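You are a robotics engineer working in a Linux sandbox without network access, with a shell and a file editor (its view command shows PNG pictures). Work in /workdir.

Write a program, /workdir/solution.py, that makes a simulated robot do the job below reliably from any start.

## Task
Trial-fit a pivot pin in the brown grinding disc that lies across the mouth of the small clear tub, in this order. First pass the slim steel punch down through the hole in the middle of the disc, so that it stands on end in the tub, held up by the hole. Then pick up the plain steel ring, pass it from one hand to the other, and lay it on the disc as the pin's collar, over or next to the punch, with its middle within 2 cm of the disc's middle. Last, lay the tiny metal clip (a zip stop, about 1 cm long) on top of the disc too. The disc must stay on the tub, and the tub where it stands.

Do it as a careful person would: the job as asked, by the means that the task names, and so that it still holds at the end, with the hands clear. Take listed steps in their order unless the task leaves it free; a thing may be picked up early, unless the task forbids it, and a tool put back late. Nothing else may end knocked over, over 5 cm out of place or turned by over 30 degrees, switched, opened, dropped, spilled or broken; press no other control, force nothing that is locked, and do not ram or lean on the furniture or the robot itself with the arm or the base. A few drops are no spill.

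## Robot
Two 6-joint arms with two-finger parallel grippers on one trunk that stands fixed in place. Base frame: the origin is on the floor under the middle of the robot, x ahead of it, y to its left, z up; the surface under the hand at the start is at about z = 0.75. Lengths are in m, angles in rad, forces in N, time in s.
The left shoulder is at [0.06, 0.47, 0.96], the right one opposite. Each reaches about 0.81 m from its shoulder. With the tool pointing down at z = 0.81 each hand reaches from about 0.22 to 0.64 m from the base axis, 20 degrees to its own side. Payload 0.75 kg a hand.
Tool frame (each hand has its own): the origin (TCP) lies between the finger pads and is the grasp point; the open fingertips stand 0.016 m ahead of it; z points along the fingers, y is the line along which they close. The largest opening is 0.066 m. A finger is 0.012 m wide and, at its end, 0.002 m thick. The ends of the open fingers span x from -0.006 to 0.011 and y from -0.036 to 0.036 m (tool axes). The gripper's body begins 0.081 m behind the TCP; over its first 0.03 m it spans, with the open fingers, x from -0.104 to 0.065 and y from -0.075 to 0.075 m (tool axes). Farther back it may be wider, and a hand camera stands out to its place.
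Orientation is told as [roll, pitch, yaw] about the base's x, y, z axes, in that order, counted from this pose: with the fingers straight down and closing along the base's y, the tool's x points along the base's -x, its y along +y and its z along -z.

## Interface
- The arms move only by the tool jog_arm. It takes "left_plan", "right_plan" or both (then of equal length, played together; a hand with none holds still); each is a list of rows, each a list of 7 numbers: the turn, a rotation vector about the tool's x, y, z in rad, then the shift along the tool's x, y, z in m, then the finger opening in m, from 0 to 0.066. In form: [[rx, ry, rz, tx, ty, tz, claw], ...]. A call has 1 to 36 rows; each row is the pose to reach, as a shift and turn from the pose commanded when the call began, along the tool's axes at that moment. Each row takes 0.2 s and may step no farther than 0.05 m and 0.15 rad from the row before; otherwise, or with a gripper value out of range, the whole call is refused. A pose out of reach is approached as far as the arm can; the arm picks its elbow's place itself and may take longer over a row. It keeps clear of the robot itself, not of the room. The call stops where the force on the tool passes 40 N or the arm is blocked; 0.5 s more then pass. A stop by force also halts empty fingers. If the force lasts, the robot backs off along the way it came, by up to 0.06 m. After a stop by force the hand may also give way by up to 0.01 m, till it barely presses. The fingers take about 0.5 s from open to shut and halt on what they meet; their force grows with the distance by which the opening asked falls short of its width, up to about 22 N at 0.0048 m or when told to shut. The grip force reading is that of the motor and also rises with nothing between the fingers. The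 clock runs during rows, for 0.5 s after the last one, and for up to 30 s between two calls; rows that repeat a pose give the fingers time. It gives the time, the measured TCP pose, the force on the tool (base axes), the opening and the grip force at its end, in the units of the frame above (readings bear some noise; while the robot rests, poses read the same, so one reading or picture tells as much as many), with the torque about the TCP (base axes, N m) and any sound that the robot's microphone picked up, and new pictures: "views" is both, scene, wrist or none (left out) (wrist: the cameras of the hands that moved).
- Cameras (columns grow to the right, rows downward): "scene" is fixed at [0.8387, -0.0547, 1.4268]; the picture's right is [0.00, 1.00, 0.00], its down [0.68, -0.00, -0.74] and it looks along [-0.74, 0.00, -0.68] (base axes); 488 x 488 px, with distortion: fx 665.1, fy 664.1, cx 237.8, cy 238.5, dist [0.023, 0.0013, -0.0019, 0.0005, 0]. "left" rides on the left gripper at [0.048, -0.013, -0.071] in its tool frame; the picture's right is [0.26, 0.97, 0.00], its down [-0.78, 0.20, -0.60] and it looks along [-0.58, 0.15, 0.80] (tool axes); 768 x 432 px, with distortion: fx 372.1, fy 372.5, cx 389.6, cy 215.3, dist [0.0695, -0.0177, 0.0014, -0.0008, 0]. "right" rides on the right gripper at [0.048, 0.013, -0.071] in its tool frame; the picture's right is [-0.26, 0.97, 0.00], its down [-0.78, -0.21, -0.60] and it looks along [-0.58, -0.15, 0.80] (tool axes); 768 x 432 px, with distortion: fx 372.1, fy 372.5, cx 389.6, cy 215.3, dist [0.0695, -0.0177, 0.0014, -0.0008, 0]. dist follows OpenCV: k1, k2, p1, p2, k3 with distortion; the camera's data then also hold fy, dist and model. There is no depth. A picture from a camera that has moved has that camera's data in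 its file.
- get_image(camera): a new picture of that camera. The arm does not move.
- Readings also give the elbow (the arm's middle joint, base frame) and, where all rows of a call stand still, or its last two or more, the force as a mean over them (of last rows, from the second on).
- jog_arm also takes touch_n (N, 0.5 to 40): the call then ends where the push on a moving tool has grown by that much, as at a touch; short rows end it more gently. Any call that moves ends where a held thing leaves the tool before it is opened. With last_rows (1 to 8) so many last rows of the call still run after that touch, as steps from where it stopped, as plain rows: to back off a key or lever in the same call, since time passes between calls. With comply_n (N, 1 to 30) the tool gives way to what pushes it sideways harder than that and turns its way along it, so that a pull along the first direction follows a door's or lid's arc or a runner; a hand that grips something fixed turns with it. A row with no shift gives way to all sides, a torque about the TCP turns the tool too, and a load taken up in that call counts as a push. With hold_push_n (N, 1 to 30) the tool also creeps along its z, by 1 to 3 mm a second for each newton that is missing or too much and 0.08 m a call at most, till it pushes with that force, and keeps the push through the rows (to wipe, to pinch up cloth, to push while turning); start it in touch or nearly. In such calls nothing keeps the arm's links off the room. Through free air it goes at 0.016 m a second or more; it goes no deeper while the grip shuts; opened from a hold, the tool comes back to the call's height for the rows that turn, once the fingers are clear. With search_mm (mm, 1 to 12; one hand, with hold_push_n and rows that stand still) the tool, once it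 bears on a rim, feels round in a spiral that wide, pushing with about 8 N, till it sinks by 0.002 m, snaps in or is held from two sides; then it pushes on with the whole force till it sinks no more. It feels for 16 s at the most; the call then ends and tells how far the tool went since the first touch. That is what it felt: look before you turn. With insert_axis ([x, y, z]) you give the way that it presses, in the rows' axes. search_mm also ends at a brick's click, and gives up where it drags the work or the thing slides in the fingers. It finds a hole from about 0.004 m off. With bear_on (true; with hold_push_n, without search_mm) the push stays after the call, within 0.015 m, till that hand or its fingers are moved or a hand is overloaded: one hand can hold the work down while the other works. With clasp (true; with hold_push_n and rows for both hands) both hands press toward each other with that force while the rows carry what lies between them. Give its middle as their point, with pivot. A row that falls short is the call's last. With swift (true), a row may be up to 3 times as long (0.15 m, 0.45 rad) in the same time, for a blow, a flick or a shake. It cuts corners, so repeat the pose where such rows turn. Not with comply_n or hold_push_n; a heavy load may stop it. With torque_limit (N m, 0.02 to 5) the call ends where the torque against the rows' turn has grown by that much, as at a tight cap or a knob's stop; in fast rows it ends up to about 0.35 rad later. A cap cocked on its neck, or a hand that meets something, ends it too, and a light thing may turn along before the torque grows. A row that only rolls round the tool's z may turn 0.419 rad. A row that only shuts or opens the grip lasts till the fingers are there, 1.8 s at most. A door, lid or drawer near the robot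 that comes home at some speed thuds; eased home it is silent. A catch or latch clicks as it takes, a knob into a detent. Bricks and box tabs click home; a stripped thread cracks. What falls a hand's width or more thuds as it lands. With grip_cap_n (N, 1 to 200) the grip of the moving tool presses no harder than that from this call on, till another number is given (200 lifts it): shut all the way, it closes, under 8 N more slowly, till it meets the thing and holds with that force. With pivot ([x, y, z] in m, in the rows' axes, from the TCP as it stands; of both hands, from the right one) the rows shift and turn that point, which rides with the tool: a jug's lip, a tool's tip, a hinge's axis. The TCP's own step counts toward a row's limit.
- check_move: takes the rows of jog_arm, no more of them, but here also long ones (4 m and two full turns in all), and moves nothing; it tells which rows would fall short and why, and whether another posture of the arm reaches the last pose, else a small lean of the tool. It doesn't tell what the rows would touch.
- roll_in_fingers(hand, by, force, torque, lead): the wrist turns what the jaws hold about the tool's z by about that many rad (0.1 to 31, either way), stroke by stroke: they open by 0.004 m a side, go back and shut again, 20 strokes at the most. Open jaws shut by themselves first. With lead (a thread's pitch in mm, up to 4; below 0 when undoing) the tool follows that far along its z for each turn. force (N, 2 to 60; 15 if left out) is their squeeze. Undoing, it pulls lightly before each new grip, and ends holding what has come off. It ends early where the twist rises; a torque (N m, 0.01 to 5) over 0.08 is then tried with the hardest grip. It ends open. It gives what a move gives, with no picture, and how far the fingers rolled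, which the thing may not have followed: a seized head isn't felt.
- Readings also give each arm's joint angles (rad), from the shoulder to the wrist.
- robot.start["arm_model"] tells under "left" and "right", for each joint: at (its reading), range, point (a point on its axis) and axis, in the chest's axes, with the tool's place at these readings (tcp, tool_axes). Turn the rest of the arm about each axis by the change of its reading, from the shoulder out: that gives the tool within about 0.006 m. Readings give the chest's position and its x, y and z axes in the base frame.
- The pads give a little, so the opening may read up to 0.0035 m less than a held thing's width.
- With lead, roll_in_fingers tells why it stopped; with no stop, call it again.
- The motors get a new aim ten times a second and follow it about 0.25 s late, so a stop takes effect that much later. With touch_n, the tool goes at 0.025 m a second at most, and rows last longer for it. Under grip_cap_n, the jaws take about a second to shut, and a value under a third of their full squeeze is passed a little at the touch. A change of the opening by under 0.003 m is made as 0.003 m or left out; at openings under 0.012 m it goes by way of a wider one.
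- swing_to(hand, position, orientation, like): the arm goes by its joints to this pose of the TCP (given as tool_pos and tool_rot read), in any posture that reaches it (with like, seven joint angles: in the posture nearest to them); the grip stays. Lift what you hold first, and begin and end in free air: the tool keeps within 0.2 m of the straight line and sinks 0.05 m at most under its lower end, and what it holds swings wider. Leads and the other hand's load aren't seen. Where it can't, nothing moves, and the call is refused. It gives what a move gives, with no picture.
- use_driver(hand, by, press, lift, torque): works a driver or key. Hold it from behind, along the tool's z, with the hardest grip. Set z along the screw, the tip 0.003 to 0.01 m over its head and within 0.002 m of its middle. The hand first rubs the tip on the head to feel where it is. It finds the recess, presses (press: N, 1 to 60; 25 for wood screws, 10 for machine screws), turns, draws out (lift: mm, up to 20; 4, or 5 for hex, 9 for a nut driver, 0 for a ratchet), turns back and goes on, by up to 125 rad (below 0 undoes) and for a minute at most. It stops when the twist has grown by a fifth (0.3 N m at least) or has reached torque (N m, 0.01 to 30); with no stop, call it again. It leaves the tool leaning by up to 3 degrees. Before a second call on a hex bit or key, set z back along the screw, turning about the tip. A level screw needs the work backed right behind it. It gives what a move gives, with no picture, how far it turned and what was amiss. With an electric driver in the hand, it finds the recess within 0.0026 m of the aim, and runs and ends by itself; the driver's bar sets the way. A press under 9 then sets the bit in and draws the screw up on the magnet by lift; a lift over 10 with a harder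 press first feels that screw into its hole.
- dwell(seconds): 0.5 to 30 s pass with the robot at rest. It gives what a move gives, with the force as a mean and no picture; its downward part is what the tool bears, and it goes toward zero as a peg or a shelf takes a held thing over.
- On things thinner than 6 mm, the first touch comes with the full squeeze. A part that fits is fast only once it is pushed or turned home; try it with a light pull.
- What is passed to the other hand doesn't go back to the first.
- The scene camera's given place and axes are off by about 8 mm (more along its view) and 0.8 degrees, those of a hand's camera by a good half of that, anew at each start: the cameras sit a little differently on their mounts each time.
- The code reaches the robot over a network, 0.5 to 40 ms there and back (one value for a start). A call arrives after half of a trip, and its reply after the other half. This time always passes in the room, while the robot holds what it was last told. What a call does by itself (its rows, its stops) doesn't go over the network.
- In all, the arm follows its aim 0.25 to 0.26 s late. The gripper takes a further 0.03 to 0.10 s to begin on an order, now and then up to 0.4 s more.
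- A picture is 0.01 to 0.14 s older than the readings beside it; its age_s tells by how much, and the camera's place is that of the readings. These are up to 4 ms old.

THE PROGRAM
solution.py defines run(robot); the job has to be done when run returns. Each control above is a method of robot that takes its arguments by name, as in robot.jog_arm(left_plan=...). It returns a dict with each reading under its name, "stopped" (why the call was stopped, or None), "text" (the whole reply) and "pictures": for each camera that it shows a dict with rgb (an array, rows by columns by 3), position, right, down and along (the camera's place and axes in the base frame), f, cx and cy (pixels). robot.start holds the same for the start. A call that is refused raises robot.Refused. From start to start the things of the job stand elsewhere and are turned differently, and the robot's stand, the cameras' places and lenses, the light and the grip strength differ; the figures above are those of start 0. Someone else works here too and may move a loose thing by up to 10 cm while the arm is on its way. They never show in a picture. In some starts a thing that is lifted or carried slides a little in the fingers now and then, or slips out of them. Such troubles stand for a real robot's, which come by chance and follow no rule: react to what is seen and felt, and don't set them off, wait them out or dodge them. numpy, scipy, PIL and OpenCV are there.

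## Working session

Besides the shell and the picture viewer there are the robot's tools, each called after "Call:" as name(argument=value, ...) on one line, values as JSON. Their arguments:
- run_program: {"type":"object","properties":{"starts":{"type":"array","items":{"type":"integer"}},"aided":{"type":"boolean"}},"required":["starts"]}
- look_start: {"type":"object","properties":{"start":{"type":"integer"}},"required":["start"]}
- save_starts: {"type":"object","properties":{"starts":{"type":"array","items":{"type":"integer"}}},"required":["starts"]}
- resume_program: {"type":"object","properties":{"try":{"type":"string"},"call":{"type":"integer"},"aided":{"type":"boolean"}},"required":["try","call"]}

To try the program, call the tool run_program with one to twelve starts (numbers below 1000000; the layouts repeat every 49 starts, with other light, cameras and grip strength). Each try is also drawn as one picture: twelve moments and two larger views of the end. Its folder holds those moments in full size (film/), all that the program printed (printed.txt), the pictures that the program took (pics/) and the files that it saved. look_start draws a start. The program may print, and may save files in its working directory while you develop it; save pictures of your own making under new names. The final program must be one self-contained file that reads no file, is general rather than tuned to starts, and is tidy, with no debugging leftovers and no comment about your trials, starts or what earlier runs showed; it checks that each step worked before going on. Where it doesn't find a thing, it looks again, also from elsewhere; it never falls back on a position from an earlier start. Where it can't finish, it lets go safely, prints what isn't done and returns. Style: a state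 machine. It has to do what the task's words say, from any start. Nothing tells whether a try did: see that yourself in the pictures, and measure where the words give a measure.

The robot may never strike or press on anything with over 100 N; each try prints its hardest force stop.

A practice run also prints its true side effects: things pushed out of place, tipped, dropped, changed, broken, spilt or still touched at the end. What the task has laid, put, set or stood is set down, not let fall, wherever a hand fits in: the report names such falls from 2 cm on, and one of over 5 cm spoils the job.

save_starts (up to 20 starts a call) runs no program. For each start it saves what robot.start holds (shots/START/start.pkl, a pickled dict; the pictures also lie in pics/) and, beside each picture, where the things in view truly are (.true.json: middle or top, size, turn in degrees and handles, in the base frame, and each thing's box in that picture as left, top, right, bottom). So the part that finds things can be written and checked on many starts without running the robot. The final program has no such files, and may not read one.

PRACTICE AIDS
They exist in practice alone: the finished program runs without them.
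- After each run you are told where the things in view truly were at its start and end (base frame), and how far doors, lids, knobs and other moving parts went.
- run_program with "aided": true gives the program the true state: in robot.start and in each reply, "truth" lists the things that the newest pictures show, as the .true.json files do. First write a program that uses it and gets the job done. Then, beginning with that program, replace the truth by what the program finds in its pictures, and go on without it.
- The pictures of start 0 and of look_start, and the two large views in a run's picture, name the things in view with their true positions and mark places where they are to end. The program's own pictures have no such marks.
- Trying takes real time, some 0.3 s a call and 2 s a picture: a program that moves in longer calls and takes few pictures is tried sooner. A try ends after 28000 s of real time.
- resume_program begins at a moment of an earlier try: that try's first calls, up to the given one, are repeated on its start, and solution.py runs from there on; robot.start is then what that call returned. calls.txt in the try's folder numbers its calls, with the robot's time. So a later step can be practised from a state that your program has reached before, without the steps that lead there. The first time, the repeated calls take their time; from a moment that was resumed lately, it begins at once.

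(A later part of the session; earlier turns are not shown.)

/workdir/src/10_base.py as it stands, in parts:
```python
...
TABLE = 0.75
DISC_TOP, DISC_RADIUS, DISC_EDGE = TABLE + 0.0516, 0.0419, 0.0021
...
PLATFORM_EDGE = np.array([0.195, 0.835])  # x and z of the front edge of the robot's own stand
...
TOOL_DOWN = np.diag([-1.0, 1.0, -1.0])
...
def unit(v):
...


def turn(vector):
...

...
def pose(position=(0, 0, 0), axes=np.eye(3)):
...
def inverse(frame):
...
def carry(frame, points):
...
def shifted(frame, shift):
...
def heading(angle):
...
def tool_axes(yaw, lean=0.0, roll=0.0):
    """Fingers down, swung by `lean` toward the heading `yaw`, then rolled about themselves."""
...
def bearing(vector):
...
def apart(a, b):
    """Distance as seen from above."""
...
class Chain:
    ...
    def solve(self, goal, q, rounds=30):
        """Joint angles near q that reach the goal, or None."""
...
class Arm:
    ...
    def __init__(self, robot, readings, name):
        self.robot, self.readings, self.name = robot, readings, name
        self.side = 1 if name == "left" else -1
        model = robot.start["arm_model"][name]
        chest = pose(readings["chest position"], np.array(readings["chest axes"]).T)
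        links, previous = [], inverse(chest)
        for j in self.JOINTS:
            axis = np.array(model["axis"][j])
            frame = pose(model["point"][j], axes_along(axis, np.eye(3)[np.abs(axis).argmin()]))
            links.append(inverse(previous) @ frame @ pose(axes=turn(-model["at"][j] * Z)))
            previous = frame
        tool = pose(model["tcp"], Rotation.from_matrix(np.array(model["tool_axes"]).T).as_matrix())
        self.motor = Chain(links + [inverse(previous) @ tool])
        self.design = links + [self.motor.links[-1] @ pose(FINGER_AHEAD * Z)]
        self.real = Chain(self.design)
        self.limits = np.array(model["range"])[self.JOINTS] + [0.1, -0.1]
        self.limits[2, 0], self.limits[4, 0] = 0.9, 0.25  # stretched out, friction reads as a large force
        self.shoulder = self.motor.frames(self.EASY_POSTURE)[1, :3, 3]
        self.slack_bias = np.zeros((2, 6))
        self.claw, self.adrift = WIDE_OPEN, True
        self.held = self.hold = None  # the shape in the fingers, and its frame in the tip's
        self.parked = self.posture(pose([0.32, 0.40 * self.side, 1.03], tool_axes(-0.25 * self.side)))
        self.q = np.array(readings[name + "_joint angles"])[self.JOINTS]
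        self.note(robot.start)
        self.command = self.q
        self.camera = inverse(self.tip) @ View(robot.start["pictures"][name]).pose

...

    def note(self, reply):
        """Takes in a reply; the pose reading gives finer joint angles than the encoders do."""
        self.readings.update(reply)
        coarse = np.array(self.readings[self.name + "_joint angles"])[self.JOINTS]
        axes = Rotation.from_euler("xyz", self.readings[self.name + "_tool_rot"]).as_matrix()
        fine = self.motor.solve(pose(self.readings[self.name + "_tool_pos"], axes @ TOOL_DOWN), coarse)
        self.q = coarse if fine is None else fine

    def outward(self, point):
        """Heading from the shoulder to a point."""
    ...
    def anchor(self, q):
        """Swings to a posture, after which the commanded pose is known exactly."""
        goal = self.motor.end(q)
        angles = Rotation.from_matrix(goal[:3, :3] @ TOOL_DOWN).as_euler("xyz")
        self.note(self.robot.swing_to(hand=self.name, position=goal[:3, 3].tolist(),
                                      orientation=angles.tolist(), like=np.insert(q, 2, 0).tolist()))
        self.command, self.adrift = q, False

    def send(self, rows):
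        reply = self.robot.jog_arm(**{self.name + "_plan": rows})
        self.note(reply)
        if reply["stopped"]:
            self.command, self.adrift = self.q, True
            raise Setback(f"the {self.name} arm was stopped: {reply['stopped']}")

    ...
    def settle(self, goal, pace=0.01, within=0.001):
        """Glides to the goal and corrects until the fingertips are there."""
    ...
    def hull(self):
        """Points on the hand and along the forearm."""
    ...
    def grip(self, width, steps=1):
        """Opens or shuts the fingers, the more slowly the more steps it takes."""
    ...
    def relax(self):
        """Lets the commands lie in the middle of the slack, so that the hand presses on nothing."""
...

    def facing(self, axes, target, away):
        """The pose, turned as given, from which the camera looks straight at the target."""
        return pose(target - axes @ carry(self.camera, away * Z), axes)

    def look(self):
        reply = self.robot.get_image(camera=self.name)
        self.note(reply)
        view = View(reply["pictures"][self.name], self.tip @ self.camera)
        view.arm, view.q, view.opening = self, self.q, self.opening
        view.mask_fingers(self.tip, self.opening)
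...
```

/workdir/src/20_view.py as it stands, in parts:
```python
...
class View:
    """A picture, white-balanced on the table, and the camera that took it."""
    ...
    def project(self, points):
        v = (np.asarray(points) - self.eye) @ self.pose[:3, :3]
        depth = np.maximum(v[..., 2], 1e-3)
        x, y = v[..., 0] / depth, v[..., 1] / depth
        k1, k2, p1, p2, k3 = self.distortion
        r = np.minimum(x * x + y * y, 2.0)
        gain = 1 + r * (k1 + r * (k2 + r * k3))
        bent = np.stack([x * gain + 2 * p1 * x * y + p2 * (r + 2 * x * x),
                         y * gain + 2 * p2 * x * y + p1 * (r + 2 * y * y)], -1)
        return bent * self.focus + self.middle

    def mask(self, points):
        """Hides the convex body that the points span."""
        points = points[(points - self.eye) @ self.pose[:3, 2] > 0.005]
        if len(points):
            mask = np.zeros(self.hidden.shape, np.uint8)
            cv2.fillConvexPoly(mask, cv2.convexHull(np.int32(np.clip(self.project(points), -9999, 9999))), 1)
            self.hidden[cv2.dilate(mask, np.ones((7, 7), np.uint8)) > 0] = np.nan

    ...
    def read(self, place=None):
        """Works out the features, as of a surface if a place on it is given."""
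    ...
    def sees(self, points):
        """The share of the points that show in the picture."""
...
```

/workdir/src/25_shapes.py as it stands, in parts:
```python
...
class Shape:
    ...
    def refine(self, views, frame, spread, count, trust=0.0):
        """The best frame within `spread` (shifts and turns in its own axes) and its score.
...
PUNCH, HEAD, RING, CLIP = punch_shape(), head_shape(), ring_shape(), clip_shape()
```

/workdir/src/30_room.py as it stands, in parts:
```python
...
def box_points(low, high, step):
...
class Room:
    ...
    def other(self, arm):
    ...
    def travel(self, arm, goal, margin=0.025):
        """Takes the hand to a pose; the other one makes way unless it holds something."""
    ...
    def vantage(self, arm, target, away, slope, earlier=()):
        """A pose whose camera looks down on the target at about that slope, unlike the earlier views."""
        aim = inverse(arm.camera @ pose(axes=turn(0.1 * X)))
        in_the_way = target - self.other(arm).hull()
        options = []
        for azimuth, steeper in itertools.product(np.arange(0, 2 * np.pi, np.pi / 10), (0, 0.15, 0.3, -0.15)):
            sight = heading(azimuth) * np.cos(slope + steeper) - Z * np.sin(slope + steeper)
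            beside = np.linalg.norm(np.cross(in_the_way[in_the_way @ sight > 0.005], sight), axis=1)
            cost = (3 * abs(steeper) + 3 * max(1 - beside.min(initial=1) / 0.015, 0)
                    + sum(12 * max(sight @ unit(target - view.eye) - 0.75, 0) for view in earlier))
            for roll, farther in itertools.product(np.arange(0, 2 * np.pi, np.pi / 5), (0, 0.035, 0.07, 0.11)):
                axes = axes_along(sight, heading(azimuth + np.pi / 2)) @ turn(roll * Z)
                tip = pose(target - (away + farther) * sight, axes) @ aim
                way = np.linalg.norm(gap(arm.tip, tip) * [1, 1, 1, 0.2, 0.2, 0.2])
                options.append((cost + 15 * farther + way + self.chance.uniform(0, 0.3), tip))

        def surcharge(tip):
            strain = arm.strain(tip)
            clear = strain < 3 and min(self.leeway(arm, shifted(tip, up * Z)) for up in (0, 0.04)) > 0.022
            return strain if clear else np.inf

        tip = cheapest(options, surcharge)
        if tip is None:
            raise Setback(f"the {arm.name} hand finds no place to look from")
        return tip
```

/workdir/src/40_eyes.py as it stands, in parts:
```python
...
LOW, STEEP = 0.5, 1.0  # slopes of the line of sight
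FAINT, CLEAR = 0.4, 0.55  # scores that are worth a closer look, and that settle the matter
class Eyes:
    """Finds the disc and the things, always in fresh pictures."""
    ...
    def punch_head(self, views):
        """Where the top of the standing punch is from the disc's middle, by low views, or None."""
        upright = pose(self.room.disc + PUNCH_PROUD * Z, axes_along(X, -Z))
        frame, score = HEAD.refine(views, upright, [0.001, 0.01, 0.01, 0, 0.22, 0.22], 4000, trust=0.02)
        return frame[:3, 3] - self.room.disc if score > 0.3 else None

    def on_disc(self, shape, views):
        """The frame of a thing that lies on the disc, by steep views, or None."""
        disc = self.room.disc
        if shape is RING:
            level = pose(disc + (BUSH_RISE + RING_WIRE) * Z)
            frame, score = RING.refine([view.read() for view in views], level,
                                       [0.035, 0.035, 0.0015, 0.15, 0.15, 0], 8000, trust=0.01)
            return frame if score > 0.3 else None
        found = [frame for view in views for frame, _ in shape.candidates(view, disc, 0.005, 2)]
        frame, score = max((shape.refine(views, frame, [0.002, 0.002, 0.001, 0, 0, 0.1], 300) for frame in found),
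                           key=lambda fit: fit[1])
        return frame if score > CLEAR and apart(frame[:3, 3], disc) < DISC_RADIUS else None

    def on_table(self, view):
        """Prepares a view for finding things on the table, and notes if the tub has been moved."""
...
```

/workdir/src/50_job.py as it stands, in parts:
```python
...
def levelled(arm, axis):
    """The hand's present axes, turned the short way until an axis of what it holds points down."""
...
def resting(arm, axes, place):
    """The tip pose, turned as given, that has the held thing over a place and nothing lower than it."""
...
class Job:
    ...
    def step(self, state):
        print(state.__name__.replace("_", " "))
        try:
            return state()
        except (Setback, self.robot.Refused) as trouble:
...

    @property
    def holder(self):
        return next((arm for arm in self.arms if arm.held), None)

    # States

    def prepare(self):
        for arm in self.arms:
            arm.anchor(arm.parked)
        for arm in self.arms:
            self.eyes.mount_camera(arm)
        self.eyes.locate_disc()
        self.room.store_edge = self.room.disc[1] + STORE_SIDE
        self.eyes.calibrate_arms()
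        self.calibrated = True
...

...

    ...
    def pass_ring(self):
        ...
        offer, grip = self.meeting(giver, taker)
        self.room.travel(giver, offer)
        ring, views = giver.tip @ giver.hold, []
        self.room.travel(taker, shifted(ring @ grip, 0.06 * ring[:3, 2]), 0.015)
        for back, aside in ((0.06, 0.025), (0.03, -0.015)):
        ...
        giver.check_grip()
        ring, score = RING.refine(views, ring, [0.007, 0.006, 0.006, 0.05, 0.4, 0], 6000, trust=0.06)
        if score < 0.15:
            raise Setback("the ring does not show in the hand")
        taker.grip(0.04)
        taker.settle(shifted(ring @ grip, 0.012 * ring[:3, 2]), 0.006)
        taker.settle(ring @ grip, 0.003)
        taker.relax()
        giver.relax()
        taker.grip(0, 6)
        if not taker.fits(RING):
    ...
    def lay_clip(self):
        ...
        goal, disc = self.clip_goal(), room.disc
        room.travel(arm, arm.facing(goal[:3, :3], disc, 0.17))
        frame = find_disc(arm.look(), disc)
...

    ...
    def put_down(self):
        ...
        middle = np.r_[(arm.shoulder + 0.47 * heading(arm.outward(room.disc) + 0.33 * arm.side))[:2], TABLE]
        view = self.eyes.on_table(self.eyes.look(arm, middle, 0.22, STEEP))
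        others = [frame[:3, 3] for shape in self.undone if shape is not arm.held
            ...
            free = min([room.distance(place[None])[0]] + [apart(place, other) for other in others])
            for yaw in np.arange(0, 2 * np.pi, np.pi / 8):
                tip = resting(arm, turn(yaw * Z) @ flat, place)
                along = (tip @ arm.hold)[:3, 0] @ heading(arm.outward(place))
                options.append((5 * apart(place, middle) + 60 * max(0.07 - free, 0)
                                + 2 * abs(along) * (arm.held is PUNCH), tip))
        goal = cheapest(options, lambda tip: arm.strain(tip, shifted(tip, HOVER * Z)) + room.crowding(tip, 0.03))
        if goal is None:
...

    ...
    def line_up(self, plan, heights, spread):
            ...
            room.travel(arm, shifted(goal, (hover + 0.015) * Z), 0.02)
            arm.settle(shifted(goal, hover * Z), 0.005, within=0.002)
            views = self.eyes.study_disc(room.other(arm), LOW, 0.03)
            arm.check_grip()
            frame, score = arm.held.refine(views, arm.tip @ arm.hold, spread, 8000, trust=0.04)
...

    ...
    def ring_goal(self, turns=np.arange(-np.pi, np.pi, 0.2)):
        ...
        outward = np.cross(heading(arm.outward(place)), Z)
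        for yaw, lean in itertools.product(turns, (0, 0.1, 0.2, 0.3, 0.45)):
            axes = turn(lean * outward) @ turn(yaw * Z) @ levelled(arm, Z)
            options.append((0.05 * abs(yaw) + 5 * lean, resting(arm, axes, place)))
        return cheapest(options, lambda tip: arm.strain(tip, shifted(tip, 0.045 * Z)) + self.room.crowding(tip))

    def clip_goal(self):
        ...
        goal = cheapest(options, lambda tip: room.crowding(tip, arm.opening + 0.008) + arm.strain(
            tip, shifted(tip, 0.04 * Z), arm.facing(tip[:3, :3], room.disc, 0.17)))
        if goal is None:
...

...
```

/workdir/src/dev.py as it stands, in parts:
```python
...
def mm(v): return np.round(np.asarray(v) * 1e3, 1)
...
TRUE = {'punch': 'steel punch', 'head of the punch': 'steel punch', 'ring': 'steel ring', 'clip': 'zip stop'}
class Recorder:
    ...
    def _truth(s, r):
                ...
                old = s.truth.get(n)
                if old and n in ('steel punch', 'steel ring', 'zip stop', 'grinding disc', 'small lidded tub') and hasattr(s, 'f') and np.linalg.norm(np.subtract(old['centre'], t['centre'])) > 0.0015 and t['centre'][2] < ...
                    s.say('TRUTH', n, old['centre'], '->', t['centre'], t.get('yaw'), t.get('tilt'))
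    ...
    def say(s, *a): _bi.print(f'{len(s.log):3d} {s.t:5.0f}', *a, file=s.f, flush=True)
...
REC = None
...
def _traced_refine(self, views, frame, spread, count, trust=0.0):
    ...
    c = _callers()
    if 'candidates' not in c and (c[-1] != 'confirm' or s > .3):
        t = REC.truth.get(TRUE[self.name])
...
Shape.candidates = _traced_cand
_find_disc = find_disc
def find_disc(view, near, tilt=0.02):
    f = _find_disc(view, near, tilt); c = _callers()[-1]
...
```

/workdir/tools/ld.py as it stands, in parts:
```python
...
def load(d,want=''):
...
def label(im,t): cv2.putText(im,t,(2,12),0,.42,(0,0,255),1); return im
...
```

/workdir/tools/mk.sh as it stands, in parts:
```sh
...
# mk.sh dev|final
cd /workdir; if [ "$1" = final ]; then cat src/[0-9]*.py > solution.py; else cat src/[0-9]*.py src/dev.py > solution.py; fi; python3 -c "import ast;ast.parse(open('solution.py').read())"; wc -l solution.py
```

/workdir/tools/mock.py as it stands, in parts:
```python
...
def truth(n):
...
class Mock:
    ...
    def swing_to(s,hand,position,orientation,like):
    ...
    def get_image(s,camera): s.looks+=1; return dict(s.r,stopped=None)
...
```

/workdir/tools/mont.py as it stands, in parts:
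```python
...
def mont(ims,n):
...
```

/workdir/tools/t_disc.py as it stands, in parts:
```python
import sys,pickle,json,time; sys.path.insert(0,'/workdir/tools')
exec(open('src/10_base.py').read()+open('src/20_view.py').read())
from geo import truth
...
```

```bash
cd /workdir && sed -n 1,150p runs/011_start0/trace.txt | cut -c1-200
```

```text
  0     0 == prepare
 17    40 TRUTH open gusset bag [0.74, -0.22, 0.778] -> [0.74, -0.11, 0.778] None None
 22    57 TRUTH open gusset bag [0.74, -0.11, 0.778] -> [0.74, -0.22, 0.778] None None
 27    72 TRUTH open gusset bag [0.74, -0.22, 0.778] -> [0.74, -0.11, 0.778] None None
 32    88 TRUTH open gusset bag [0.74, -0.11, 0.778] -> [0.74, -0.22, 0.778] None None
 33    96 TRUTH open gusset bag [0.74, -0.22, 0.778] -> [0.74, -0.11, 0.778] None None
 34   102 TRUTH open gusset bag [0.74, -0.11, 0.778] -> [0.74, -0.22, 0.778] None None
 43   126 == fetch punch
 45   130   cands punch [440. 180.] ['0.27', '0.20', '0.13', '0.11']
 47   137   cands punch [300.  80.] ['0.21', '0.14', '0.11', '0.10']
 49   145   cands punch [640. 300.] ['0.22', '0.21', '0.11', '0.10']
 51   150   cands punch [520.   0.] ['0.25', '0.24', '0.21', '0.17']
 53   158   cands punch [300. 260.] ['0.16', '0.12', '0.11', '0.11']
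 55   164   cands punch [280.  20.] ['0.17', '0.14', '0.12', '0.09']
 57   171   cands punch [280.  40.] ['0.62*', '0.50', '0.44*', '0.29']
 61   182   confirm punch 0.82 at [301.3 109.5 753.5] moved [-0.  0.  0.] [ 0.  0. -0.] err [-2.7  1.5 -0.5]
 61   182   confirm punch 0.64 at [297.2 109.1 753.5] moved [ 3.7 -1.7  0. ] [0.  0.  0.1] err [-6.8  1.1 -0.5]
 61   182   confirm punch 0.70 at [303.2 110.9 753.5] moved [2.4 0.3 0. ] [0. 0. 1.] err [-0.8  2.9 -0.5]
 61   182   confirm punch 0.55 at [301.4 111.4 753.5] moved [1.1 1.6 0. ] [ 0.   0.  -0.1] err [-2.6  3.4 -0.5]
 61   182   confirm punch 0.82 at [299.  108.2 753.5] moved [-1.2  1.6  0. ] [0.  0.  0.1] err [-5.   0.2 -0.5]
 61   182   confirm punch 0.64 at [297.2 109.  753.5] moved [-0.  0.  0.] [ 0.  0. -0.] err [-6.8  1.  -0.5]
 61   182   confirm punch 0.67 at [302.8 110.5 753.5] moved [ 5.5 -1.4  0. ] [ 0.  0. -0.] err [-1.2  2.5 -0.5]
 61   182   confirm punch 0.55 at [299.6 110.3 753.5] moved [ 2.6 -0.1  0. ] [ 0.   0.  -0.8] err [-4.4  2.3 -0.5]
 61   182   grasp left z [-0.3  -0.17 -0.94] x [-0.82 -0.46  0.34] open 0.024 strain 0.00 crowd 0.00
 63   186   fetch punch 0.90 at [297.8 107.9 753.5] moved [ 3.8 -0.4  0. ] [0.  0.  0.3] err [-6.2 -0.1 -0.5]
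 65   190   settle left [-0.5 -0.1  0.1] [ 0.   0.1 -0.4] q [0.76 0.65 1.66 0.42 0.96 1.04]
 66   192   lower left [ 0.2 -0.1  3.7] [-0.2  0.1 -0.1] [2.5, -1.1, 11.5]
 68   197   shut left 6.8 tip [319.8 119.7 754.6] drift [ 0.6 -0.4  0.3]
 69   200 == fit punch
 73   212   settle left [-0.9 -0.7  1.2] [-0.1  0.2  0. ] q [ 0.71  0.9   1.18  1.4   1.16 -1.99]
 75   218   disc study_disc right (array([ 0.1,  0.1, -0. ]), array([-5.7, -0.2, -0. ])) slope 0.64
 77   226   disc study_disc right (array([0.3, 0.5, 0.1]), array([-5.3,  0.2,  0.1])) slope 0.64
 77   226   line_up punch 0.34 at [376.2 -56.6 841.8] moved [ 6.4 -1.8 -3.9] [-0.   1.4 -0.2] err [-4.8  0.4 -0.2]
 80   231   settle left [-0.2 -0.4 -0.3] [0.  0.4 0.2] q [ 0.71  0.91  1.17  1.42  1.17 -1.99]
 81   233   settle left [ 0.7 -0.2  0.5] [ 0.2  0.1 -0. ] q [ 0.71  0.93  1.16  1.41  1.17 -2.  ]
 82   235   lower left [-0.5 -0.   1.9] [-0.1 -0.1  0. ] [0.0, 0.7, 4.7]
 86   240   settle left [-0.6  0.  -0.6] [0.1 0.2 0.1] q [ 0.71  0.96  1.17  1.43  1.16 -2.04]
 87   243 TRUTH steel punch [0.383, -0.062, 0.828] -> [0.384, -0.063, 0.799] 87.0 92
 87   243   lower left [ 0.7 -0.7  2.2] [-0.3 -0.2  0.1] [6.3, -5.6, 1.9]
 88   245 TRUTH steel punch [0.384, -0.063, 0.799] -> [0.383, -0.059, 0.785] 110.0 95
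 90   250 == inspect
 94   261   disc study_disc right (array([0.3, 0.5, 0.3]), array([-5.4,  0.3,  0.3])) slope 0.55
 96   268   disc study_disc right (array([-0.5, -0.4, -0.2]), array([-5.8, -0.1,  0.1])) slope 0.55
 96   268   punch_head head of the punch 0.42 at [376.  -54.3 818.3] moved [ 0.1  5.4 -1.7] [ 0.  -3.7 -6.1] err [-7.   4.7 33.3]
 96   268 == fetch ring
 99   278   cands ring [440. 180.] ['0.88*', '0.08', '0.05', '0.05']
102   289 TRUTH open gusset bag [0.74, -0.22, 0.778] -> [0.74, -0.11, 0.778] None None
103   289   confirm ring 0.91 at [410.1 108.3 751.6] moved [0. 0. 0.] [0. 0. 0.] err [-4.9 -1.7 -0.4]
103   289   confirm ring 0.84 at [411.2 110.  751.6] moved [1.  1.8 0. ] [0.  0.  3.2] err [-3.8 -0.  -0.4]
103   289   confirm ring 0.91 at [410.1 108.2 751.6] moved [0. 0. 0.] [ 0.   0.  -0.1] err [-4.9 -1.8 -0.4]
103   289   confirm ring 0.84 at [411.3 110.  751.6] moved [-1.1 -1.8  0. ] [0.  0.  2.8] err [-3.7 -0.  -0.4]
103   289   confirm ring 0.91 at [410.1 108.2 751.6] moved [1.1 1.9 0. ] [ 0.   0.  -2.9] err [-4.9 -1.8 -0.4]
103   289   confirm ring 0.84 at [411.3 110.  751.6] moved [0. 0. 0.] [ 0.  0. -0.] err [-3.7 -0.  -0.4]
103   289   confirm ring 0.91 at [410.1 108.2 751.6] moved [-1.1 -1.8  0. ] [ 0.  0. -4.] err [-4.9 -1.8 -0.4]
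103   289   confirm ring 0.84 at [411.3 110.  751.6] moved [ 0. -0.  0.] [0.  0.  0.3] err [-3.7 -0.  -0.4]
103   289   grasp left z [ 0.  0. -1.] x [-1.  0.  0.] open 0.038 strain 0.00 crowd 0.00
105   292   fetch ring 0.77 at [408.8 109.7 751.6] moved [-1.4  1.3  0. ] [0.  0.  2.8] err [-6.2 -0.3 -0.4]
107   296   settle left [-0.4  0.1  0.1] [ 0.3  0.2 -0.1] q [0.79 0.76 1.37 0.01 0.99 0.82]
108   298   lower left [-0.6 -0.1  2.9] [-0.   0.  -0.2] [3.0, -3.7, 12.2]
110   302   shut left 21.2 tip [408.2 110.5 752.2] drift [-0.   0.9  0.2]
111   306 == pass ring
118   327   pass_ring ring 0.56 at [468.1 -28.7 903.2] moved [-0.8  0.  -1.6] [-0.5  1.1  0. ] err [-4.9  0.3  0.2]
121   332   settle right [-0.1 -0.2  0. ] [ 0.3 -0.1 -0. ] q [0.49 0.83 1.5  1.81 1.19 0.31]
123   335   settle right [ 0.5  0.2 -0.4] [-0.1  0.1  0. ] q [0.51 0.84 1.47 1.81 1.16 0.33]
126   340   shut right 21.6 tip [468.8 -20.4 903.7] drift [0.4 0.9 0.9]
129   346 == lay ring
134   364   settle right [ 1.   0.2 -0.2] [ 0.4 -0.2 -0.1] q [ 0.92  0.7   1.23 -0.01  1.16  1.89]
136   371 TRUTH open gusset bag [0.74, -0.11, 0.778] -> [0.74, -0.22, 0.778] None None
136   371   disc study_disc left (array([-0.5, -1.1, -1.1]), array([-5.9, -0.9, -0.8])) slope 0.60
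139   382   disc study_disc left (array([ 1.1,  0.5, -0.1]), array([-4.7, -0.4, -0.9])) slope 0.47
139   382   line_up ring 0.23 at [376.1 -54.  841.4] moved [0.6 0.7 1. ] [-0.8  2.   0. ] err [-6.9  2.   4.4]
139   382   punch_head head of the punch 0.35 at [375.8 -55.2 817.2] moved [ 0.1  5.7 -1.4] [ 0.  -1.9 -6.8] err [-7.2  3.8 32.2]
143   388   settle right [-0.9 -0.  -0.5] [-0.1  0.1  0.3] q [ 0.93  0.68  1.27 -0.04  1.12  1.9 ]
146   393   settle right [ 0.3 -0.4  0.3] [-0.2  0.2  0.2] q [ 0.93  0.71  1.28 -0.03  1.08  1.9 ]
147   395   lower right [-1.6  0.  -0.5] [ 0. -0. -0.] [2.4, 2.9, 6.9]
148   397 TRUTH steel ring [0.381, -0.055, 0.813] -> [0.381, -0.056, 0.804] 30.0 180
150   401 == inspect
153   416 TRUTH open gusset bag [0.74, -0.22, 0.778] -> [0.74, -0.11, 0.778] None None
154   416   disc study_disc right (array([0.3, 1. , 0.7]), array([-5.5,  0.1, -0.1])) slope 0.54
155   422 TRUTH open gusset bag [0.74, -0.11, 0.778] -> [0.74, -0.22, 0.778] None None
156   422   disc study_disc right (array([0.4, 0.2, 0.6]), array([-5.1,  0.3,  0.5])) slope 0.55
156   422   punch_head head of the punch 0.39 at [375.7 -54.2 817.7] moved [ 0.3  5.6 -1.8] [ 0.  -3.3 -7.9] err [-7.3  4.8 32.7]
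158   427   disc study_disc right (array([-0.3, -0.1, -0. ]), array([-5.8,  0. , -0.1])) slope 1.09
160   434   disc study_disc right (array([ 0.1, -0.2,  0.1]), array([-5.7, -0.2,  0. ])) slope 1.10
160   434   on_disc ring 0.52 at [375.2 -56.4 804.6] moved [-2.   3.6 -0. ] [-1.5  0.6  0. ] err [-5.8 -0.4  0.6]
160   434 == fetch clip
162   440   cands clip [ 500. -220.] ['0.28', '0.20', '0.16', '0.07']
163   446 TRUTH open gusset bag [0.74, -0.22, 0.778] -> [0.74, -0.11, 0.778] None None
164   446   cands clip [ 320. -280.] ['0.97*', '0.40', '0.31', '0.29']
168   458   confirm clip 0.86 at [ 406.7 -269.9  751.5] moved [0. 0. 0.] [0. 0. 0.] err [-7.3 -0.9  0.5]
168   458   confirm clip 1.00 at [ 407.5 -269.8  751.5] moved [-0.6 -0.6  0. ] [ 0.   0.  -1.9] err [-6.5 -0.8  0.5]
168   458   confirm clip 0.86 at [ 406.7 -269.9  751.5] moved [0. 0. 0.] [0. 0. 0.] err [-7.3 -0.9  0.5]
168   458   confirm clip 1.00 at [ 407.5 -269.8  751.5] moved [0.6 0.6 0. ] [ 0.   0.  -2.4] err [-6.5 -0.8  0.5]
168   458   confirm clip 0.86 at [ 406.7 -269.9  751.5] moved [0.5 0.6 0. ] [0. 0. 2.] err [-7.3 -0.9  0.5]
168   458   confirm clip 1.00 at [ 407.5 -269.8  751.5] moved [0. 0. 0.] [0. 0. 0.] err [-6.5 -0.8  0.5]
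168   458   confirm clip 0.86 at [ 406.7 -269.8  751.5] moved [-0.5 -0.6  0. ] [0.  0.  2.3] err [-7.3 -0.8  0.5]
168   458   confirm clip 1.00 at [ 407.5 -269.8  751.5] moved [0. 0. 0.] [0. 0. 0.] err [-6.5 -0.8  0.5]
168   458   grasp right z [ 0.09 -0.1  -0.99] x [-0.67  0.73 -0.14] open 0.022 strain 0.00 crowd 0.01
170   462   fetch clip 0.71 at [ 407.5 -270.4  751.5] moved [ 0.4 -0.4  0. ] [0. 0. 1.] err [-6.5 -1.4  0.5]
173   468   settle right [ 0.4  0.4 -0.6] [ 0.3 -0.2  0. ] q [ 0.59  0.49  1.92 -0.22  0.67  1.63]
174   470   lower right [0.8 0.9 2.8] [ 0.  -0.4 -0.1] [-11.4, -8.6, 12.5]
176   474   shut right 4.0 tip [ 408.4 -269.3  752.5] drift [0.  0.1 0.2]
177   478 == lay clip
178   486 TRUTH open gusset bag [0.74, -0.11, 0.778] -> [0.74, -0.22, 0.778] None None
179   486   disc lay_clip right None slope 0.79
180   486 == setback: the disc is not where it was
180   486 == recover
181   488   shut right 4.0 tip [ 376.1 -111.4  837.4] drift [-0.8  1.2 -0.4]
182   489 == lay clip
184   491   disc lay_clip right None slope 0.81
185   491 == setback: the disc is not where it was
185   491 == recover
186   493   shut right 4.0 tip [ 379.8 -108.2  838.1] drift [ 0.7  0.2 -0. ]
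187   494 == put down
188   498 TRUTH open gusset bag [0.74, -0.22, 0.778] -> [0.74, -0.11, 0.778] None None
191   503 TRUTH zip stop [0.457, -0.211, 0.832] -> [0.459, -0.211, 0.805] -129.0 0
191   503   lower right [-0.7 -0.3  0.8] [0.  0.4 0. ] [2.0, 2.6, 6.0]
192   505 TRUTH zip stop [0.459, -0.211, 0.805] -> [0.458, -0.212, 0.793] -129.0 1
192   505   lower right [-1.8 -1.  -1.1] [-0.1  0.5 -0.2] [-0.7, -0.8, 5.4]
193   506 TRUTH zip stop [0.458, -0.212, 0.793] -> [0.457, -0.211, 0.783] -129.0 1
193   506   lower right [-2.2 -0.2 -0.7] [-0.3  0.6  0.1] [-1.1, -0.7, 5.0]
194   508 TRUTH zip stop [0.457, -0.211, 0.783] -> [0.457, -0.212, 0.773] -129.0 1
194   508   lower right [-2.8 -1.  -0.8] [-0.3  0.7  0.2] [-4.0, -1.6, 5.0]
195   509 TRUTH zip stop [0.457, -0.212, 0.773] -> [0.457, -0.214, 0.762] -129.0 1
195   509   lower right [-2.9 -2.5 -1.7] [-0.3  0.8 -0.2] [-3.2, -1.6, 5.5]
196   511 TRUTH zip stop [0.457, -0.214, 0.762] -> [0.458, -0.212, 0.754] -129.0 1
196   511   lower right [-1.7 -0.9 -0.2] [-0.3  0.4  0.2] [-9.4, -7.3, 5.6]
198   513 TRUTH zip stop [0.459, -0.211, 0.754] -> [0.459, -0.211, 0.751] -129.0 0
201   520 == inspect
202   526 TRUTH open gusset bag [0.74, -0.11, 0.778] -> [0.74, -0.22, 0.778] None None
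203   526   disc study_disc right (array([-1.7, -1.1,  0.3]), array([-5.6,  0.6,  0.3])) slope 0.55
205   533   disc study_disc right (array([-0.4, -0.4, -0.3]), array([-5.9,  0.2,  0.1])) slope 0.55
205   533   punch_head head of the punch 0.31 at [375.5 -53.9 818.4] moved [ 0.1  5.5 -1.9] [ 0.  -4.6 -7.1] err [-7.5  5.1 33.4]
207   539   disc study_disc right (array([-0.5, -0.6, -0.5]), array([-6.1,  0. , -0.1])) slope 1.09
209   544   disc study_disc right (array([ 0.2, -0.1,  0.2]), array([-5.9, -0. ,  0. ])) slope 1.10
209   544   on_disc ring 0.46 at [374.9 -56.5 804.5] moved [-2.   3.5 -0.1] [-0.7  0.5  0. ] err [-6.1 -0.5  0.5]
209   544   on_disc clip 0.16 at [377.5 -65.1 802. ] moved [ 0.4 -0.7 -1. ] [0.  0.  0.1] err [-81.5 145.9  51. ]
209   544   on_disc clip 0.20 at [366.7 -51.3 804. ] moved [ 0.5 -0.1  1. ] [ 0.   0.  -3.7] err [-92.3 159.7  53. ]
209   544   on_disc clip 0.23 at [374.7 -46.5 803.9] moved [-0.9  0.1  0.9] [0.  0.  2.7] err [-84.3 164.5  52.9]
209   544   on_disc clip 0.23 at [365.9 -66.1 802.5] moved [ 0.3 -0.  -0.5] [ 0.   0.  -3.8] err [-93.1 144.9  51.5]
209   544 == fetch clip
210   550 TRUTH open gusset bag [0.74, -0.22, 0.778] -> [0.74, -0.11, 0.778] None None
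211   550   cands clip [ 460. -220.] ['1.01*', '0.15', '0.13', '0.07']
215   559   confirm clip 1.03 at [ 452.5 -212.3  751.5] moved [-0.  0.  0.] [ 0.   0.  -2.3] err [-6.5 -1.3  0.5]
215   559   confirm clip 0.94 at [ 452.2 -211.   751.5] moved [-0.9 -0.9  0. ] [ 0.   0.  -1.5] err [-6.8 -0.   0.5]
215   559   confirm clip 1.03 at [ 452.4 -212.3  751.5] moved [-0. -0.  0.] [ 0.   0.  -1.8] err [-6.6 -1.3  0.5]
215   559   confirm clip 0.94 at [ 452.2 -211.   751.5] moved [0.9 0.9 0. ] [ 0.   0.  -1.3] err [-6.8 -0.   0.5]
215   559   confirm clip 1.03 at [ 452.4 -212.3  751.5] moved [0.9 0.9 0. ] [0.  0.  0.7] err [-6.6 -1.3  0.5]
215   559   confirm clip 0.94 at [ 452.2 -211.   751.5] moved [-0.  -0.1  0. ] [0.  0.  1.2] err [-6.8  0.   0.5]
215   559   confirm clip 1.03 at [ 452.5 -212.3  751.5] moved [-0.9 -1.   0. ] [0.  0.  0.4] err [-6.5 -1.3  0.5]
```

```bash
cd /workdir && python3 - <<'E'
import re
p='src/20_view.py'; s=open(p).read()
s=s.replace("""        x, y = v[..., 0] / depth, v[..., 1] / depth
        k1, k2, p1, p2, k3 = self.distortion
        r = np.minimum(x * x + y * y, 2.0)
        gain = 1 + r * (k1 + r * (k2 + r * k3))
        bent = np.stack([x * gain + 2 * p1 * x * y + p2 * (r + 2 * x * x),
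                         y * gain + 2 * p2 * x * y + p1 * (r + 2 * y * y)], -1)
        return bent * self.focus + self.middle
""","""        flat = v[..., :2] / np.maximum(v[..., 2:], 1e-3)
        x, y = np.clip(flat[..., 0], -1.3, 1.3), np.clip(flat[..., 1], -0.8, 0.8)  # the lens model holds no farther
        k1, k2, p1, p2, k3 = self.distortion
        r = x * x + y * y
        gain = r * (k1 + r * (k2 + r * k3))
        bend = np.stack([x * gain + 2 * p1 * x * y + p2 * (r + 2 * x * x),
                         y * gain + 2 * p2 * x * y + p1 * (r + 2 * y * y)], -1)
        return (flat + bend) * self.focus + self.middle
""").replace("        depth = np.maximum(v[..., 2], 1e-3)\n","")
s=s.replace("""            cv2.fillConvexPoly(mask, cv2.convexHull(np.int32(np.clip(self.project(points), -9999, 9999))), 1)
""","""            cv2.fillConvexPoly(mask, cv2.convexHull(np.int32(self.project(points))), 1)
""").replace("self.pose[:3, 2] > 0.005]","self.pose[:3, 2] > 0.01]")
open(p,'w').write(s)
E
cat > /tmp/t.py <<'E'
exec(open('/workdir/tools/ld.py').read())
vs=load('runs/011_start0')
sel=[v for v in vs if v.call in (45,47,179,189,57,105,117,118)]
ims=[]
for v in sel:
    if 'search' in v.tag: v.mask(box_points([0.0, -0.7, TABLE], [PLATFORM_EDGE[0], 0.7, PLATFORM_EDGE[1]], 0.04))
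    im=v.raw[...,::-1].copy(); m=np.isnan(v.hidden); im[m]=im[m]*0.6+np.array([0,0,100]); ims.append(label(cv2.resize(im,None,fx=.8,fy=.8),f'{v.call} {v.tag}'))
cv2.imwrite('view/m.png',mont(ims,2))
E
python3 /tmp/t.py
```

```text
(no output)
```

View /workdir/view/m.png

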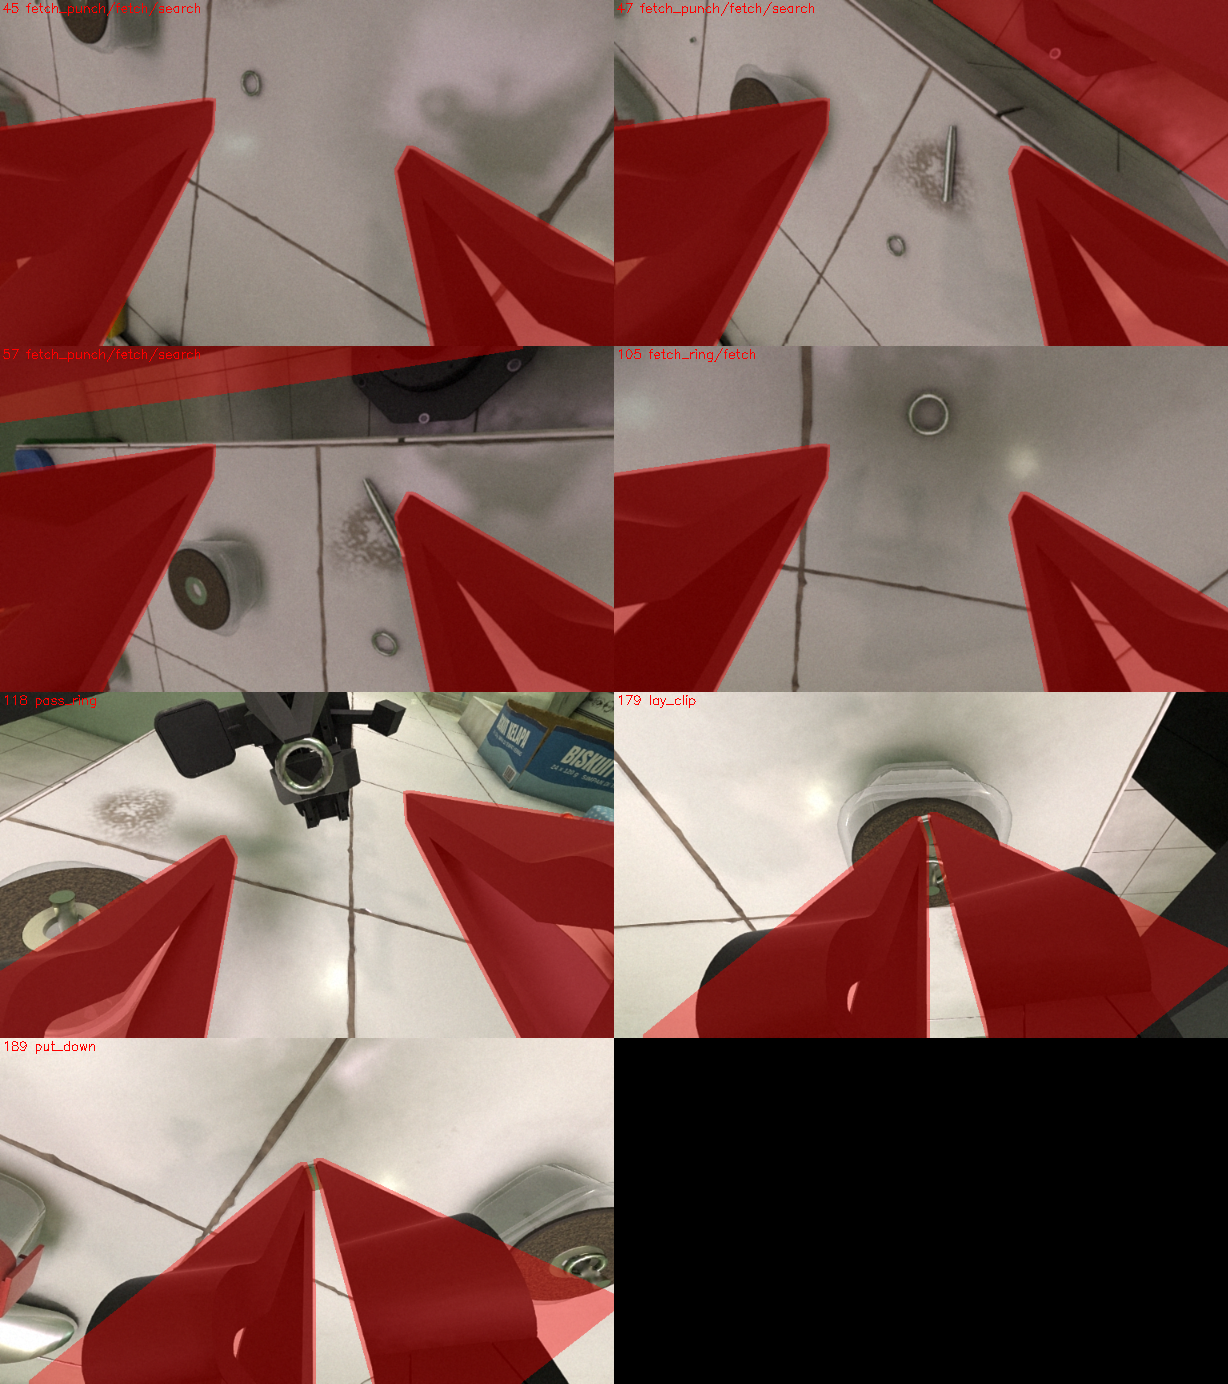

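```bash
cd /workdir && python3 - <<'E'
def sub(p,*pairs):
    s=open(p).read()
    for a,b in pairs:
        assert s.count(a)==1,(p,a,s.count(a))
        s=s.replace(a,b)
    open(p,'w').write(s)
open('/workdir/tools/sub.py','w').write('''def sub(p,*pairs):
    p='/workdir/'+p; s=open(p).read()
    for a,b in pairs:
        assert s.count(a)==1,(p,a,s.count(a))
        s=s.replace(a,b)
    open(p,'w').write(s)
''')
sub('src/10_base.py',
("""        self.q = np.array(readings[name + "_joint angles"])[self.JOINTS]
        self.note(robot.start)
        self.command = self.q
""","""        self.solved = None, None  # the last pose reading, and the joint angles that go with it
        self.command = self.q
"""),
("""    @property
    def tip(self):
""","""    @property
    def q(self):
        \"\"\"The joint angles, which the pose reading gives more finely than the encoders do.\"\"\"
        position = self.readings[self.name + "_tool_pos"]
        if position is not self.solved[0]:
            coarse = np.array(self.readings[self.name + "_joint angles"])[self.JOINTS]
            axes = Rotation.from_euler("xyz", self.readings[self.name + "_tool_rot"]).as_matrix()
            fine = self.motor.solve(pose(position, axes @ TOOL_DOWN), coarse)
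            self.solved = position, coarse if fine is None else fine
        return self.solved[1]

    @property
    def tip(self):
"""),
("""    def note(self, reply):
        \"\"\"Takes in a reply; the pose reading gives finer joint angles than the encoders do.\"\"\"
        self.readings.update(reply)
        coarse = np.array(self.readings[self.name + "_joint angles"])[self.JOINTS]
        axes = Rotation.from_euler("xyz", self.readings[self.name + "_tool_rot"]).as_matrix()
        fine = self.motor.solve(pose(self.readings[self.name + "_tool_pos"], axes @ TOOL_DOWN), coarse)
        self.q = coarse if fine is None else fine

""",""),
("""        self.note(self.robot.swing_to(hand=self.name, position=goal[:3, 3].tolist(),
                                      orientation=angles.tolist(), like=np.insert(q, 2, 0).tolist()))
""","""        self.readings.update(self.robot.swing_to(hand=self.name, position=goal[:3, 3].tolist(),
                                                 orientation=angles.tolist(), like=np.insert(q, 2, 0).tolist()))
"""),
("""        self.note(reply)
        if reply["stopped"]""","""        self.readings.update(reply)
        if reply["stopped"]"""),
("""    def facing(self, axes, target, away):
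        \"\"\"The pose, turned as given, from which the camera looks straight at the target.\"\"\"
        return pose(target - axes @ carry(self.camera, away * Z), axes)

    def look(self):
        reply = self.robot.get_image(camera=self.name)
        self.note(reply)
        view = View(reply["pictures"][self.name], self.tip @ self.camera)
""","""    def gaze(self):
        \"\"\"A frame at the camera whose z passes the fingers: between them, or over them if they are shut.\"\"\"
        return self.camera @ pose(axes=turn((0.34 if self.held else 0.1) * X))

    def facing(self, axes, target, away):
        \"\"\"The pose, turned as given, from which the camera gazes at the target.\"\"\"
        return pose(target - axes @ carry(self.gaze(), away * Z), axes)

    def look(self):
        view = View(self.robot.get_image(camera=self.name)["pictures"][self.name], self.tip @ self.camera)
"""))
sub('src/30_room.py',
("""        aim = inverse(arm.camera @ pose(axes=turn(0.1 * X)))
        in_the_way = target - self.other(arm).hull()
""","""        other, aim = self.other(arm), inverse(arm.gaze())
        in_the_way, closing = target - other.hull(), other.tip[:3, 1]
"""),
("""                    + sum(12 * max(sight @ unit(target - view.eye) - 0.75, 0) for view in earlier))
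""","""                    + sum(12 * max(sight @ unit(target - view.eye) - 0.75, 0) for view in earlier))
            if other.held is RING:  # it shows only through the gap between the fingers
                cost += 8 * abs(abs(sight @ closing) - 0.35)
"""))
sub('src/40_eyes.py',
("if score > 0.3 else None\n\n    def on_disc","if score > 0.22 else None\n\n    def on_disc"),
("return frame if score > 0.3 else None","return frame if score > 0.35 else None"),
("return frame if score > CLEAR and apart(frame[:3, 3], disc) < DISC_RADIUS else None","return frame if score > CLEAR and apart(frame[:3, 3], disc) < DISC_RADIUS else None"))
sub('src/50_job.py',
("""        self.room.travel(giver, offer)
        ring, views""","""        self.room.travel(giver, offer)
        giver.relax()
        ring, views"""),
("""        ring, score = RING.refine(views, ring, [0.007""","""        ring, score = RING.refine(views, giver.tip @ giver.hold, [0.007"""),
("""        taker.grip(0.04)
        taker.settle(shifted(ring @ grip, 0.012 * ring[:3, 2]), 0.006)
        taker.settle(ring @ grip, 0.003)
        taker.relax()
        giver.relax()
""","""        giver.hold = inverse(giver.tip) @ ring
        taker.grip(0.04)
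        for back, pace in ((0.012, 0.006), (0.0, 0.003)):
            ring = giver.tip @ giver.hold
            taker.settle(shifted(ring @ grip, back * ring[:3, 2]), pace)
        taker.relax()
"""),
("room.travel(arm, arm.facing(goal[:3, :3], disc, 0.17))","room.travel(arm, arm.facing(goal[:3, :3], disc, 0.19))"),
("arm.facing(tip[:3, :3], room.disc, 0.17)))","arm.facing(tip[:3, :3], room.disc, 0.19)))"),
("""        view = self.eyes.on_table(self.eyes.look(arm, middle, 0.22, STEEP))""","""        view = self.eyes.on_table(self.eyes.look(arm, middle, 0.26, STEEP))"""),
("""            for yaw in np.arange(0, 2 * np.pi, np.pi / 8):
                tip = resting(arm, turn(yaw * Z) @ flat, place)
                along = (tip @ arm.hold)[:3, 0] @ heading(arm.outward(place))
                options.append((5 * apart(place, middle) + 60 * max(0.07 - free, 0)
                                + 2 * abs(along) * (arm.held is PUNCH), tip))
""","""            unseen = 1 - view.sees(place + 0.035 * heading(np.arange(8) * np.pi / 4))
            cost = 5 * apart(place, middle) + 60 * max(0.07 - free, 0) + 2 * unseen
            options.append((cost + 10, resting(arm, tool_axes(arm.outward(place)), place)))
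            for yaw in np.arange(0, 2 * np.pi, np.pi / 8):
                tip = resting(arm, turn(yaw * Z) @ flat, place)
                along = (tip @ arm.hold)[:3, 0] @ heading(arm.outward(place))
                options.append((cost + 2 * abs(along) * (arm.held is PUNCH), tip))
"""),
("""            arm.settle(shifted(goal, hover * Z), 0.005, within=0.002)
""","""            arm.settle(shifted(goal, hover * Z), 0.005, within=0.002)
            arm.relax()
"""),
("""        for yaw, lean in itertools.product(turns, (0, 0.1, 0.2, 0.3, 0.45)):
            axes = turn(lean * outward) @ turn(yaw * Z) @ levelled(arm, Z)
            options.append((0.05 * abs(yaw) + 5 * lean, resting(arm, axes, place)))
""","""        watched = heading(self.room.other(arm).outward(place))
        for yaw, lean in itertools.product(turns, (0, 0.1, 0.2, 0.3, 0.45)):
            axes = turn(lean * outward) @ turn(yaw * Z) @ levelled(arm, Z)
            options.append((0.05 * abs(yaw) + 5 * lean + abs(axes[:, 1] @ watched), resting(arm, axes, place)))
"""))
sub('src/dev.py',
("if old and n in ('steel punch', 'steel ring', 'zip stop', 'grinding disc', 'small lidded tub') and","if old and n in ('steel punch', 'steel ring', 'zip stop', 'grinding disc', 'small lidded tub') and"),
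("""    if 'candidates' not in c and (c[-1] != 'confirm' or s > .3):""","""    if 'candidates' not in c and c[-1] != 'confirm' and (c[-1] != 'on_disc' or self is RING or s > .4):"""),
("_find_disc = find_disc\n","""_confirm = Eyes.confirm
def _traced_confirm(self, shape, near):
    f = _confirm(self, shape, near); t = REC.truth.get(TRUE[shape.name])
    REC.say('  confirm', shape.name, mm(near[:2]), None if f is None else (mm(f[:3, 3]), 'yaw %.0f' % np.degrees(bearing(f[:3, 0]))), '' if t is None or f is None else f"err {mm(f[:3, 3] - t['centre'])} true yaw {t.get('yaw')}")
    return f
Eyes.confirm = _traced_confirm
MOST_STATES = 26
_find_disc = find_disc
"""))
E
grep -n "TRUTH" src/dev.py | cut -c1-200; sed -i 's/s.put(s.job.arms\[hand==.right.\],np.delete(like,2))/&/' tools/mock.py; (python3 tools/mock.py 0 21 22 23 24 25 26 27 28 29 > /tmp/m1.txt 2>&1 & python3 tools/mock.py 30 31 32 33 34 35 36 37 38 39 > /tmp/m2.txt 2>&1; wait); cat /tmp/m1.txt /tmp/m2.txt
```

```text
18:                    s.say('TRUTH', n, old['centre'], '->', t['centre'], t.get('yaw'), t.get('tilt'))
0 [punch l lean 20 s0.0 c0.0] l:0.0 [ring l lean 0 s0.0 c0.0] r:0.0 [clip r lean 0 s0.0 c0.4] r:0.0 all done | t 414 calls 119 looks 46 cpu 22
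21 [punch l lean 20 s0.0 c0.0] l:0.1 [ring l lean 12 s0.0 c0.0] r:0.1 [clip r lean 16 s0.1 c0.0] r:0.0 all done | t 468 calls 126 looks 46 cpu 19
22 [punch l lean 20 s0.0 c0.0] l:0.0 [ring l lean 0 s0.0 c0.0] r:0.1 [clip r lean 0 s0.0 c0.0] r:0.0 all done | t 432 calls 120 looks 45 cpu 22
23 [punch l lean 20 s0.0 c0.0] l:0.1 [ring l lean 8 s0.0 c0.0] r:0.1 [clip r lean 36 s0.3 c0.3] r:0.0 all done | t 450 calls 126 looks 47 cpu 23
Traceback (most recent call last):
  File "/workdir/tools/mock.py", line 61, in <module>
    n,j=(list(map(int,a.split(':')))+[0])[:2]; M=Mock(n,j); install(M); M.out=[]; t0=time.time()
                                                 ~~~~^^^^^
  File "/workdir/tools/mock.py", line 15, in __init__
    s.things={sh:pose(np.r_[T[nm]['centre'][:2],TABLE+sh.height],turn(np.radians(T[nm]['yaw']+180)*Z)) for sh,nm in((PUNCH,'steel punch'),(RING,'steel ring'),(CLIP,'zip stop'))}
                            ~^^^^
KeyError: 'zip stop'
30 [punch l lean 25 s0.0 c0.0] l:0.2 [ring l lean 32 s0.0 c0.0] r:0.0 [clip r lean 12 s0.0 c1.0] r:0.0 all done | t 445 calls 124 looks 45 cpu 18
31 [punch l lean 12 s0.0 c0.3] l:0.0 [ring l lean 0 s0.0 c0.0] r:0.1 [clip r lean 32 s0.2 c0.3] r:0.0 all done | t 439 calls 124 looks 45 cpu 20
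32 [punch l lean 20 s0.0 c0.0] l:0.1 [ring l lean 28 s0.0 c0.0] r:0.1 [clip r lean 20 s0.1 c0.2] r:0.0 all done | t 473 calls 130 looks 46 cpu 21
33 [punch l lean 25 s0.0 c0.0] l:0.0 [ring l lean 4 s0.1 c0.0] r:0.0 [clip r lean 0 s0.0 c0.3] setback: the clip cannot be laid as it is held setback: the clip cannot be laid as it is held put down r:0.0 [clip r lean 0 s0.0 c0.4] setback: the clip cannot be laid as it is held setback: the clip cannot be laid as it is held put down  | t 894 calls 291 looks 87 cpu 54
34 [punch l lean 0 s0.0 c0.0] put down l:0.0 [punch l lean 20 s0.0 c0.0] l:0.1 [ring l lean 8 s0.0 c0.0] r:0.1 [clip r lean 8 s0.0 c0.0] r:0.0 all done | t 564 calls 157 looks 53 cpu 27
35 [punch l lean 20 s0.0 c0.0] l:0.1 [ring l lean 4 s0.0 c0.0] r:0.2 [clip r lean 0 s0.0 c0.4] r:0.0 all done | t 456 calls 125 looks 45 cpu 20
36 [punch l lean 20 s0.0 c0.0] l:0.1 [ring l lean 4 s0.0 c0.0] r:0.1 [clip r lean 24 s0.0 c0.0] r:0.0 all done | t 441 calls 124 looks 46 cpu 20
37 [punch l lean 12 s0.0 c0.2] l:0.1 [ring l lean 0 s0.0 c0.0] r:0.2 [clip r lean 8 s0.1 c0.0] r:0.0 all done | t 429 calls 118 looks 45 cpu 21
38 [punch l lean 20 s0.0 c0.0] l:0.1 [ring l lean 16 s0.0 c0.0] r:0.1 [clip r lean 12 s0.0 c0.1] r:0.0 all done | t 483 calls 128 looks 46 cpu 18
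39 [punch l lean 20 s0.0 c0.0] l:0.0 [ring l lean 0 s0.0 c0.0] r:0.1 [clip r lean 24 s0.0 c0.0] r:0.0 all done | t 486 calls 132 looks 51 cpu 22
```

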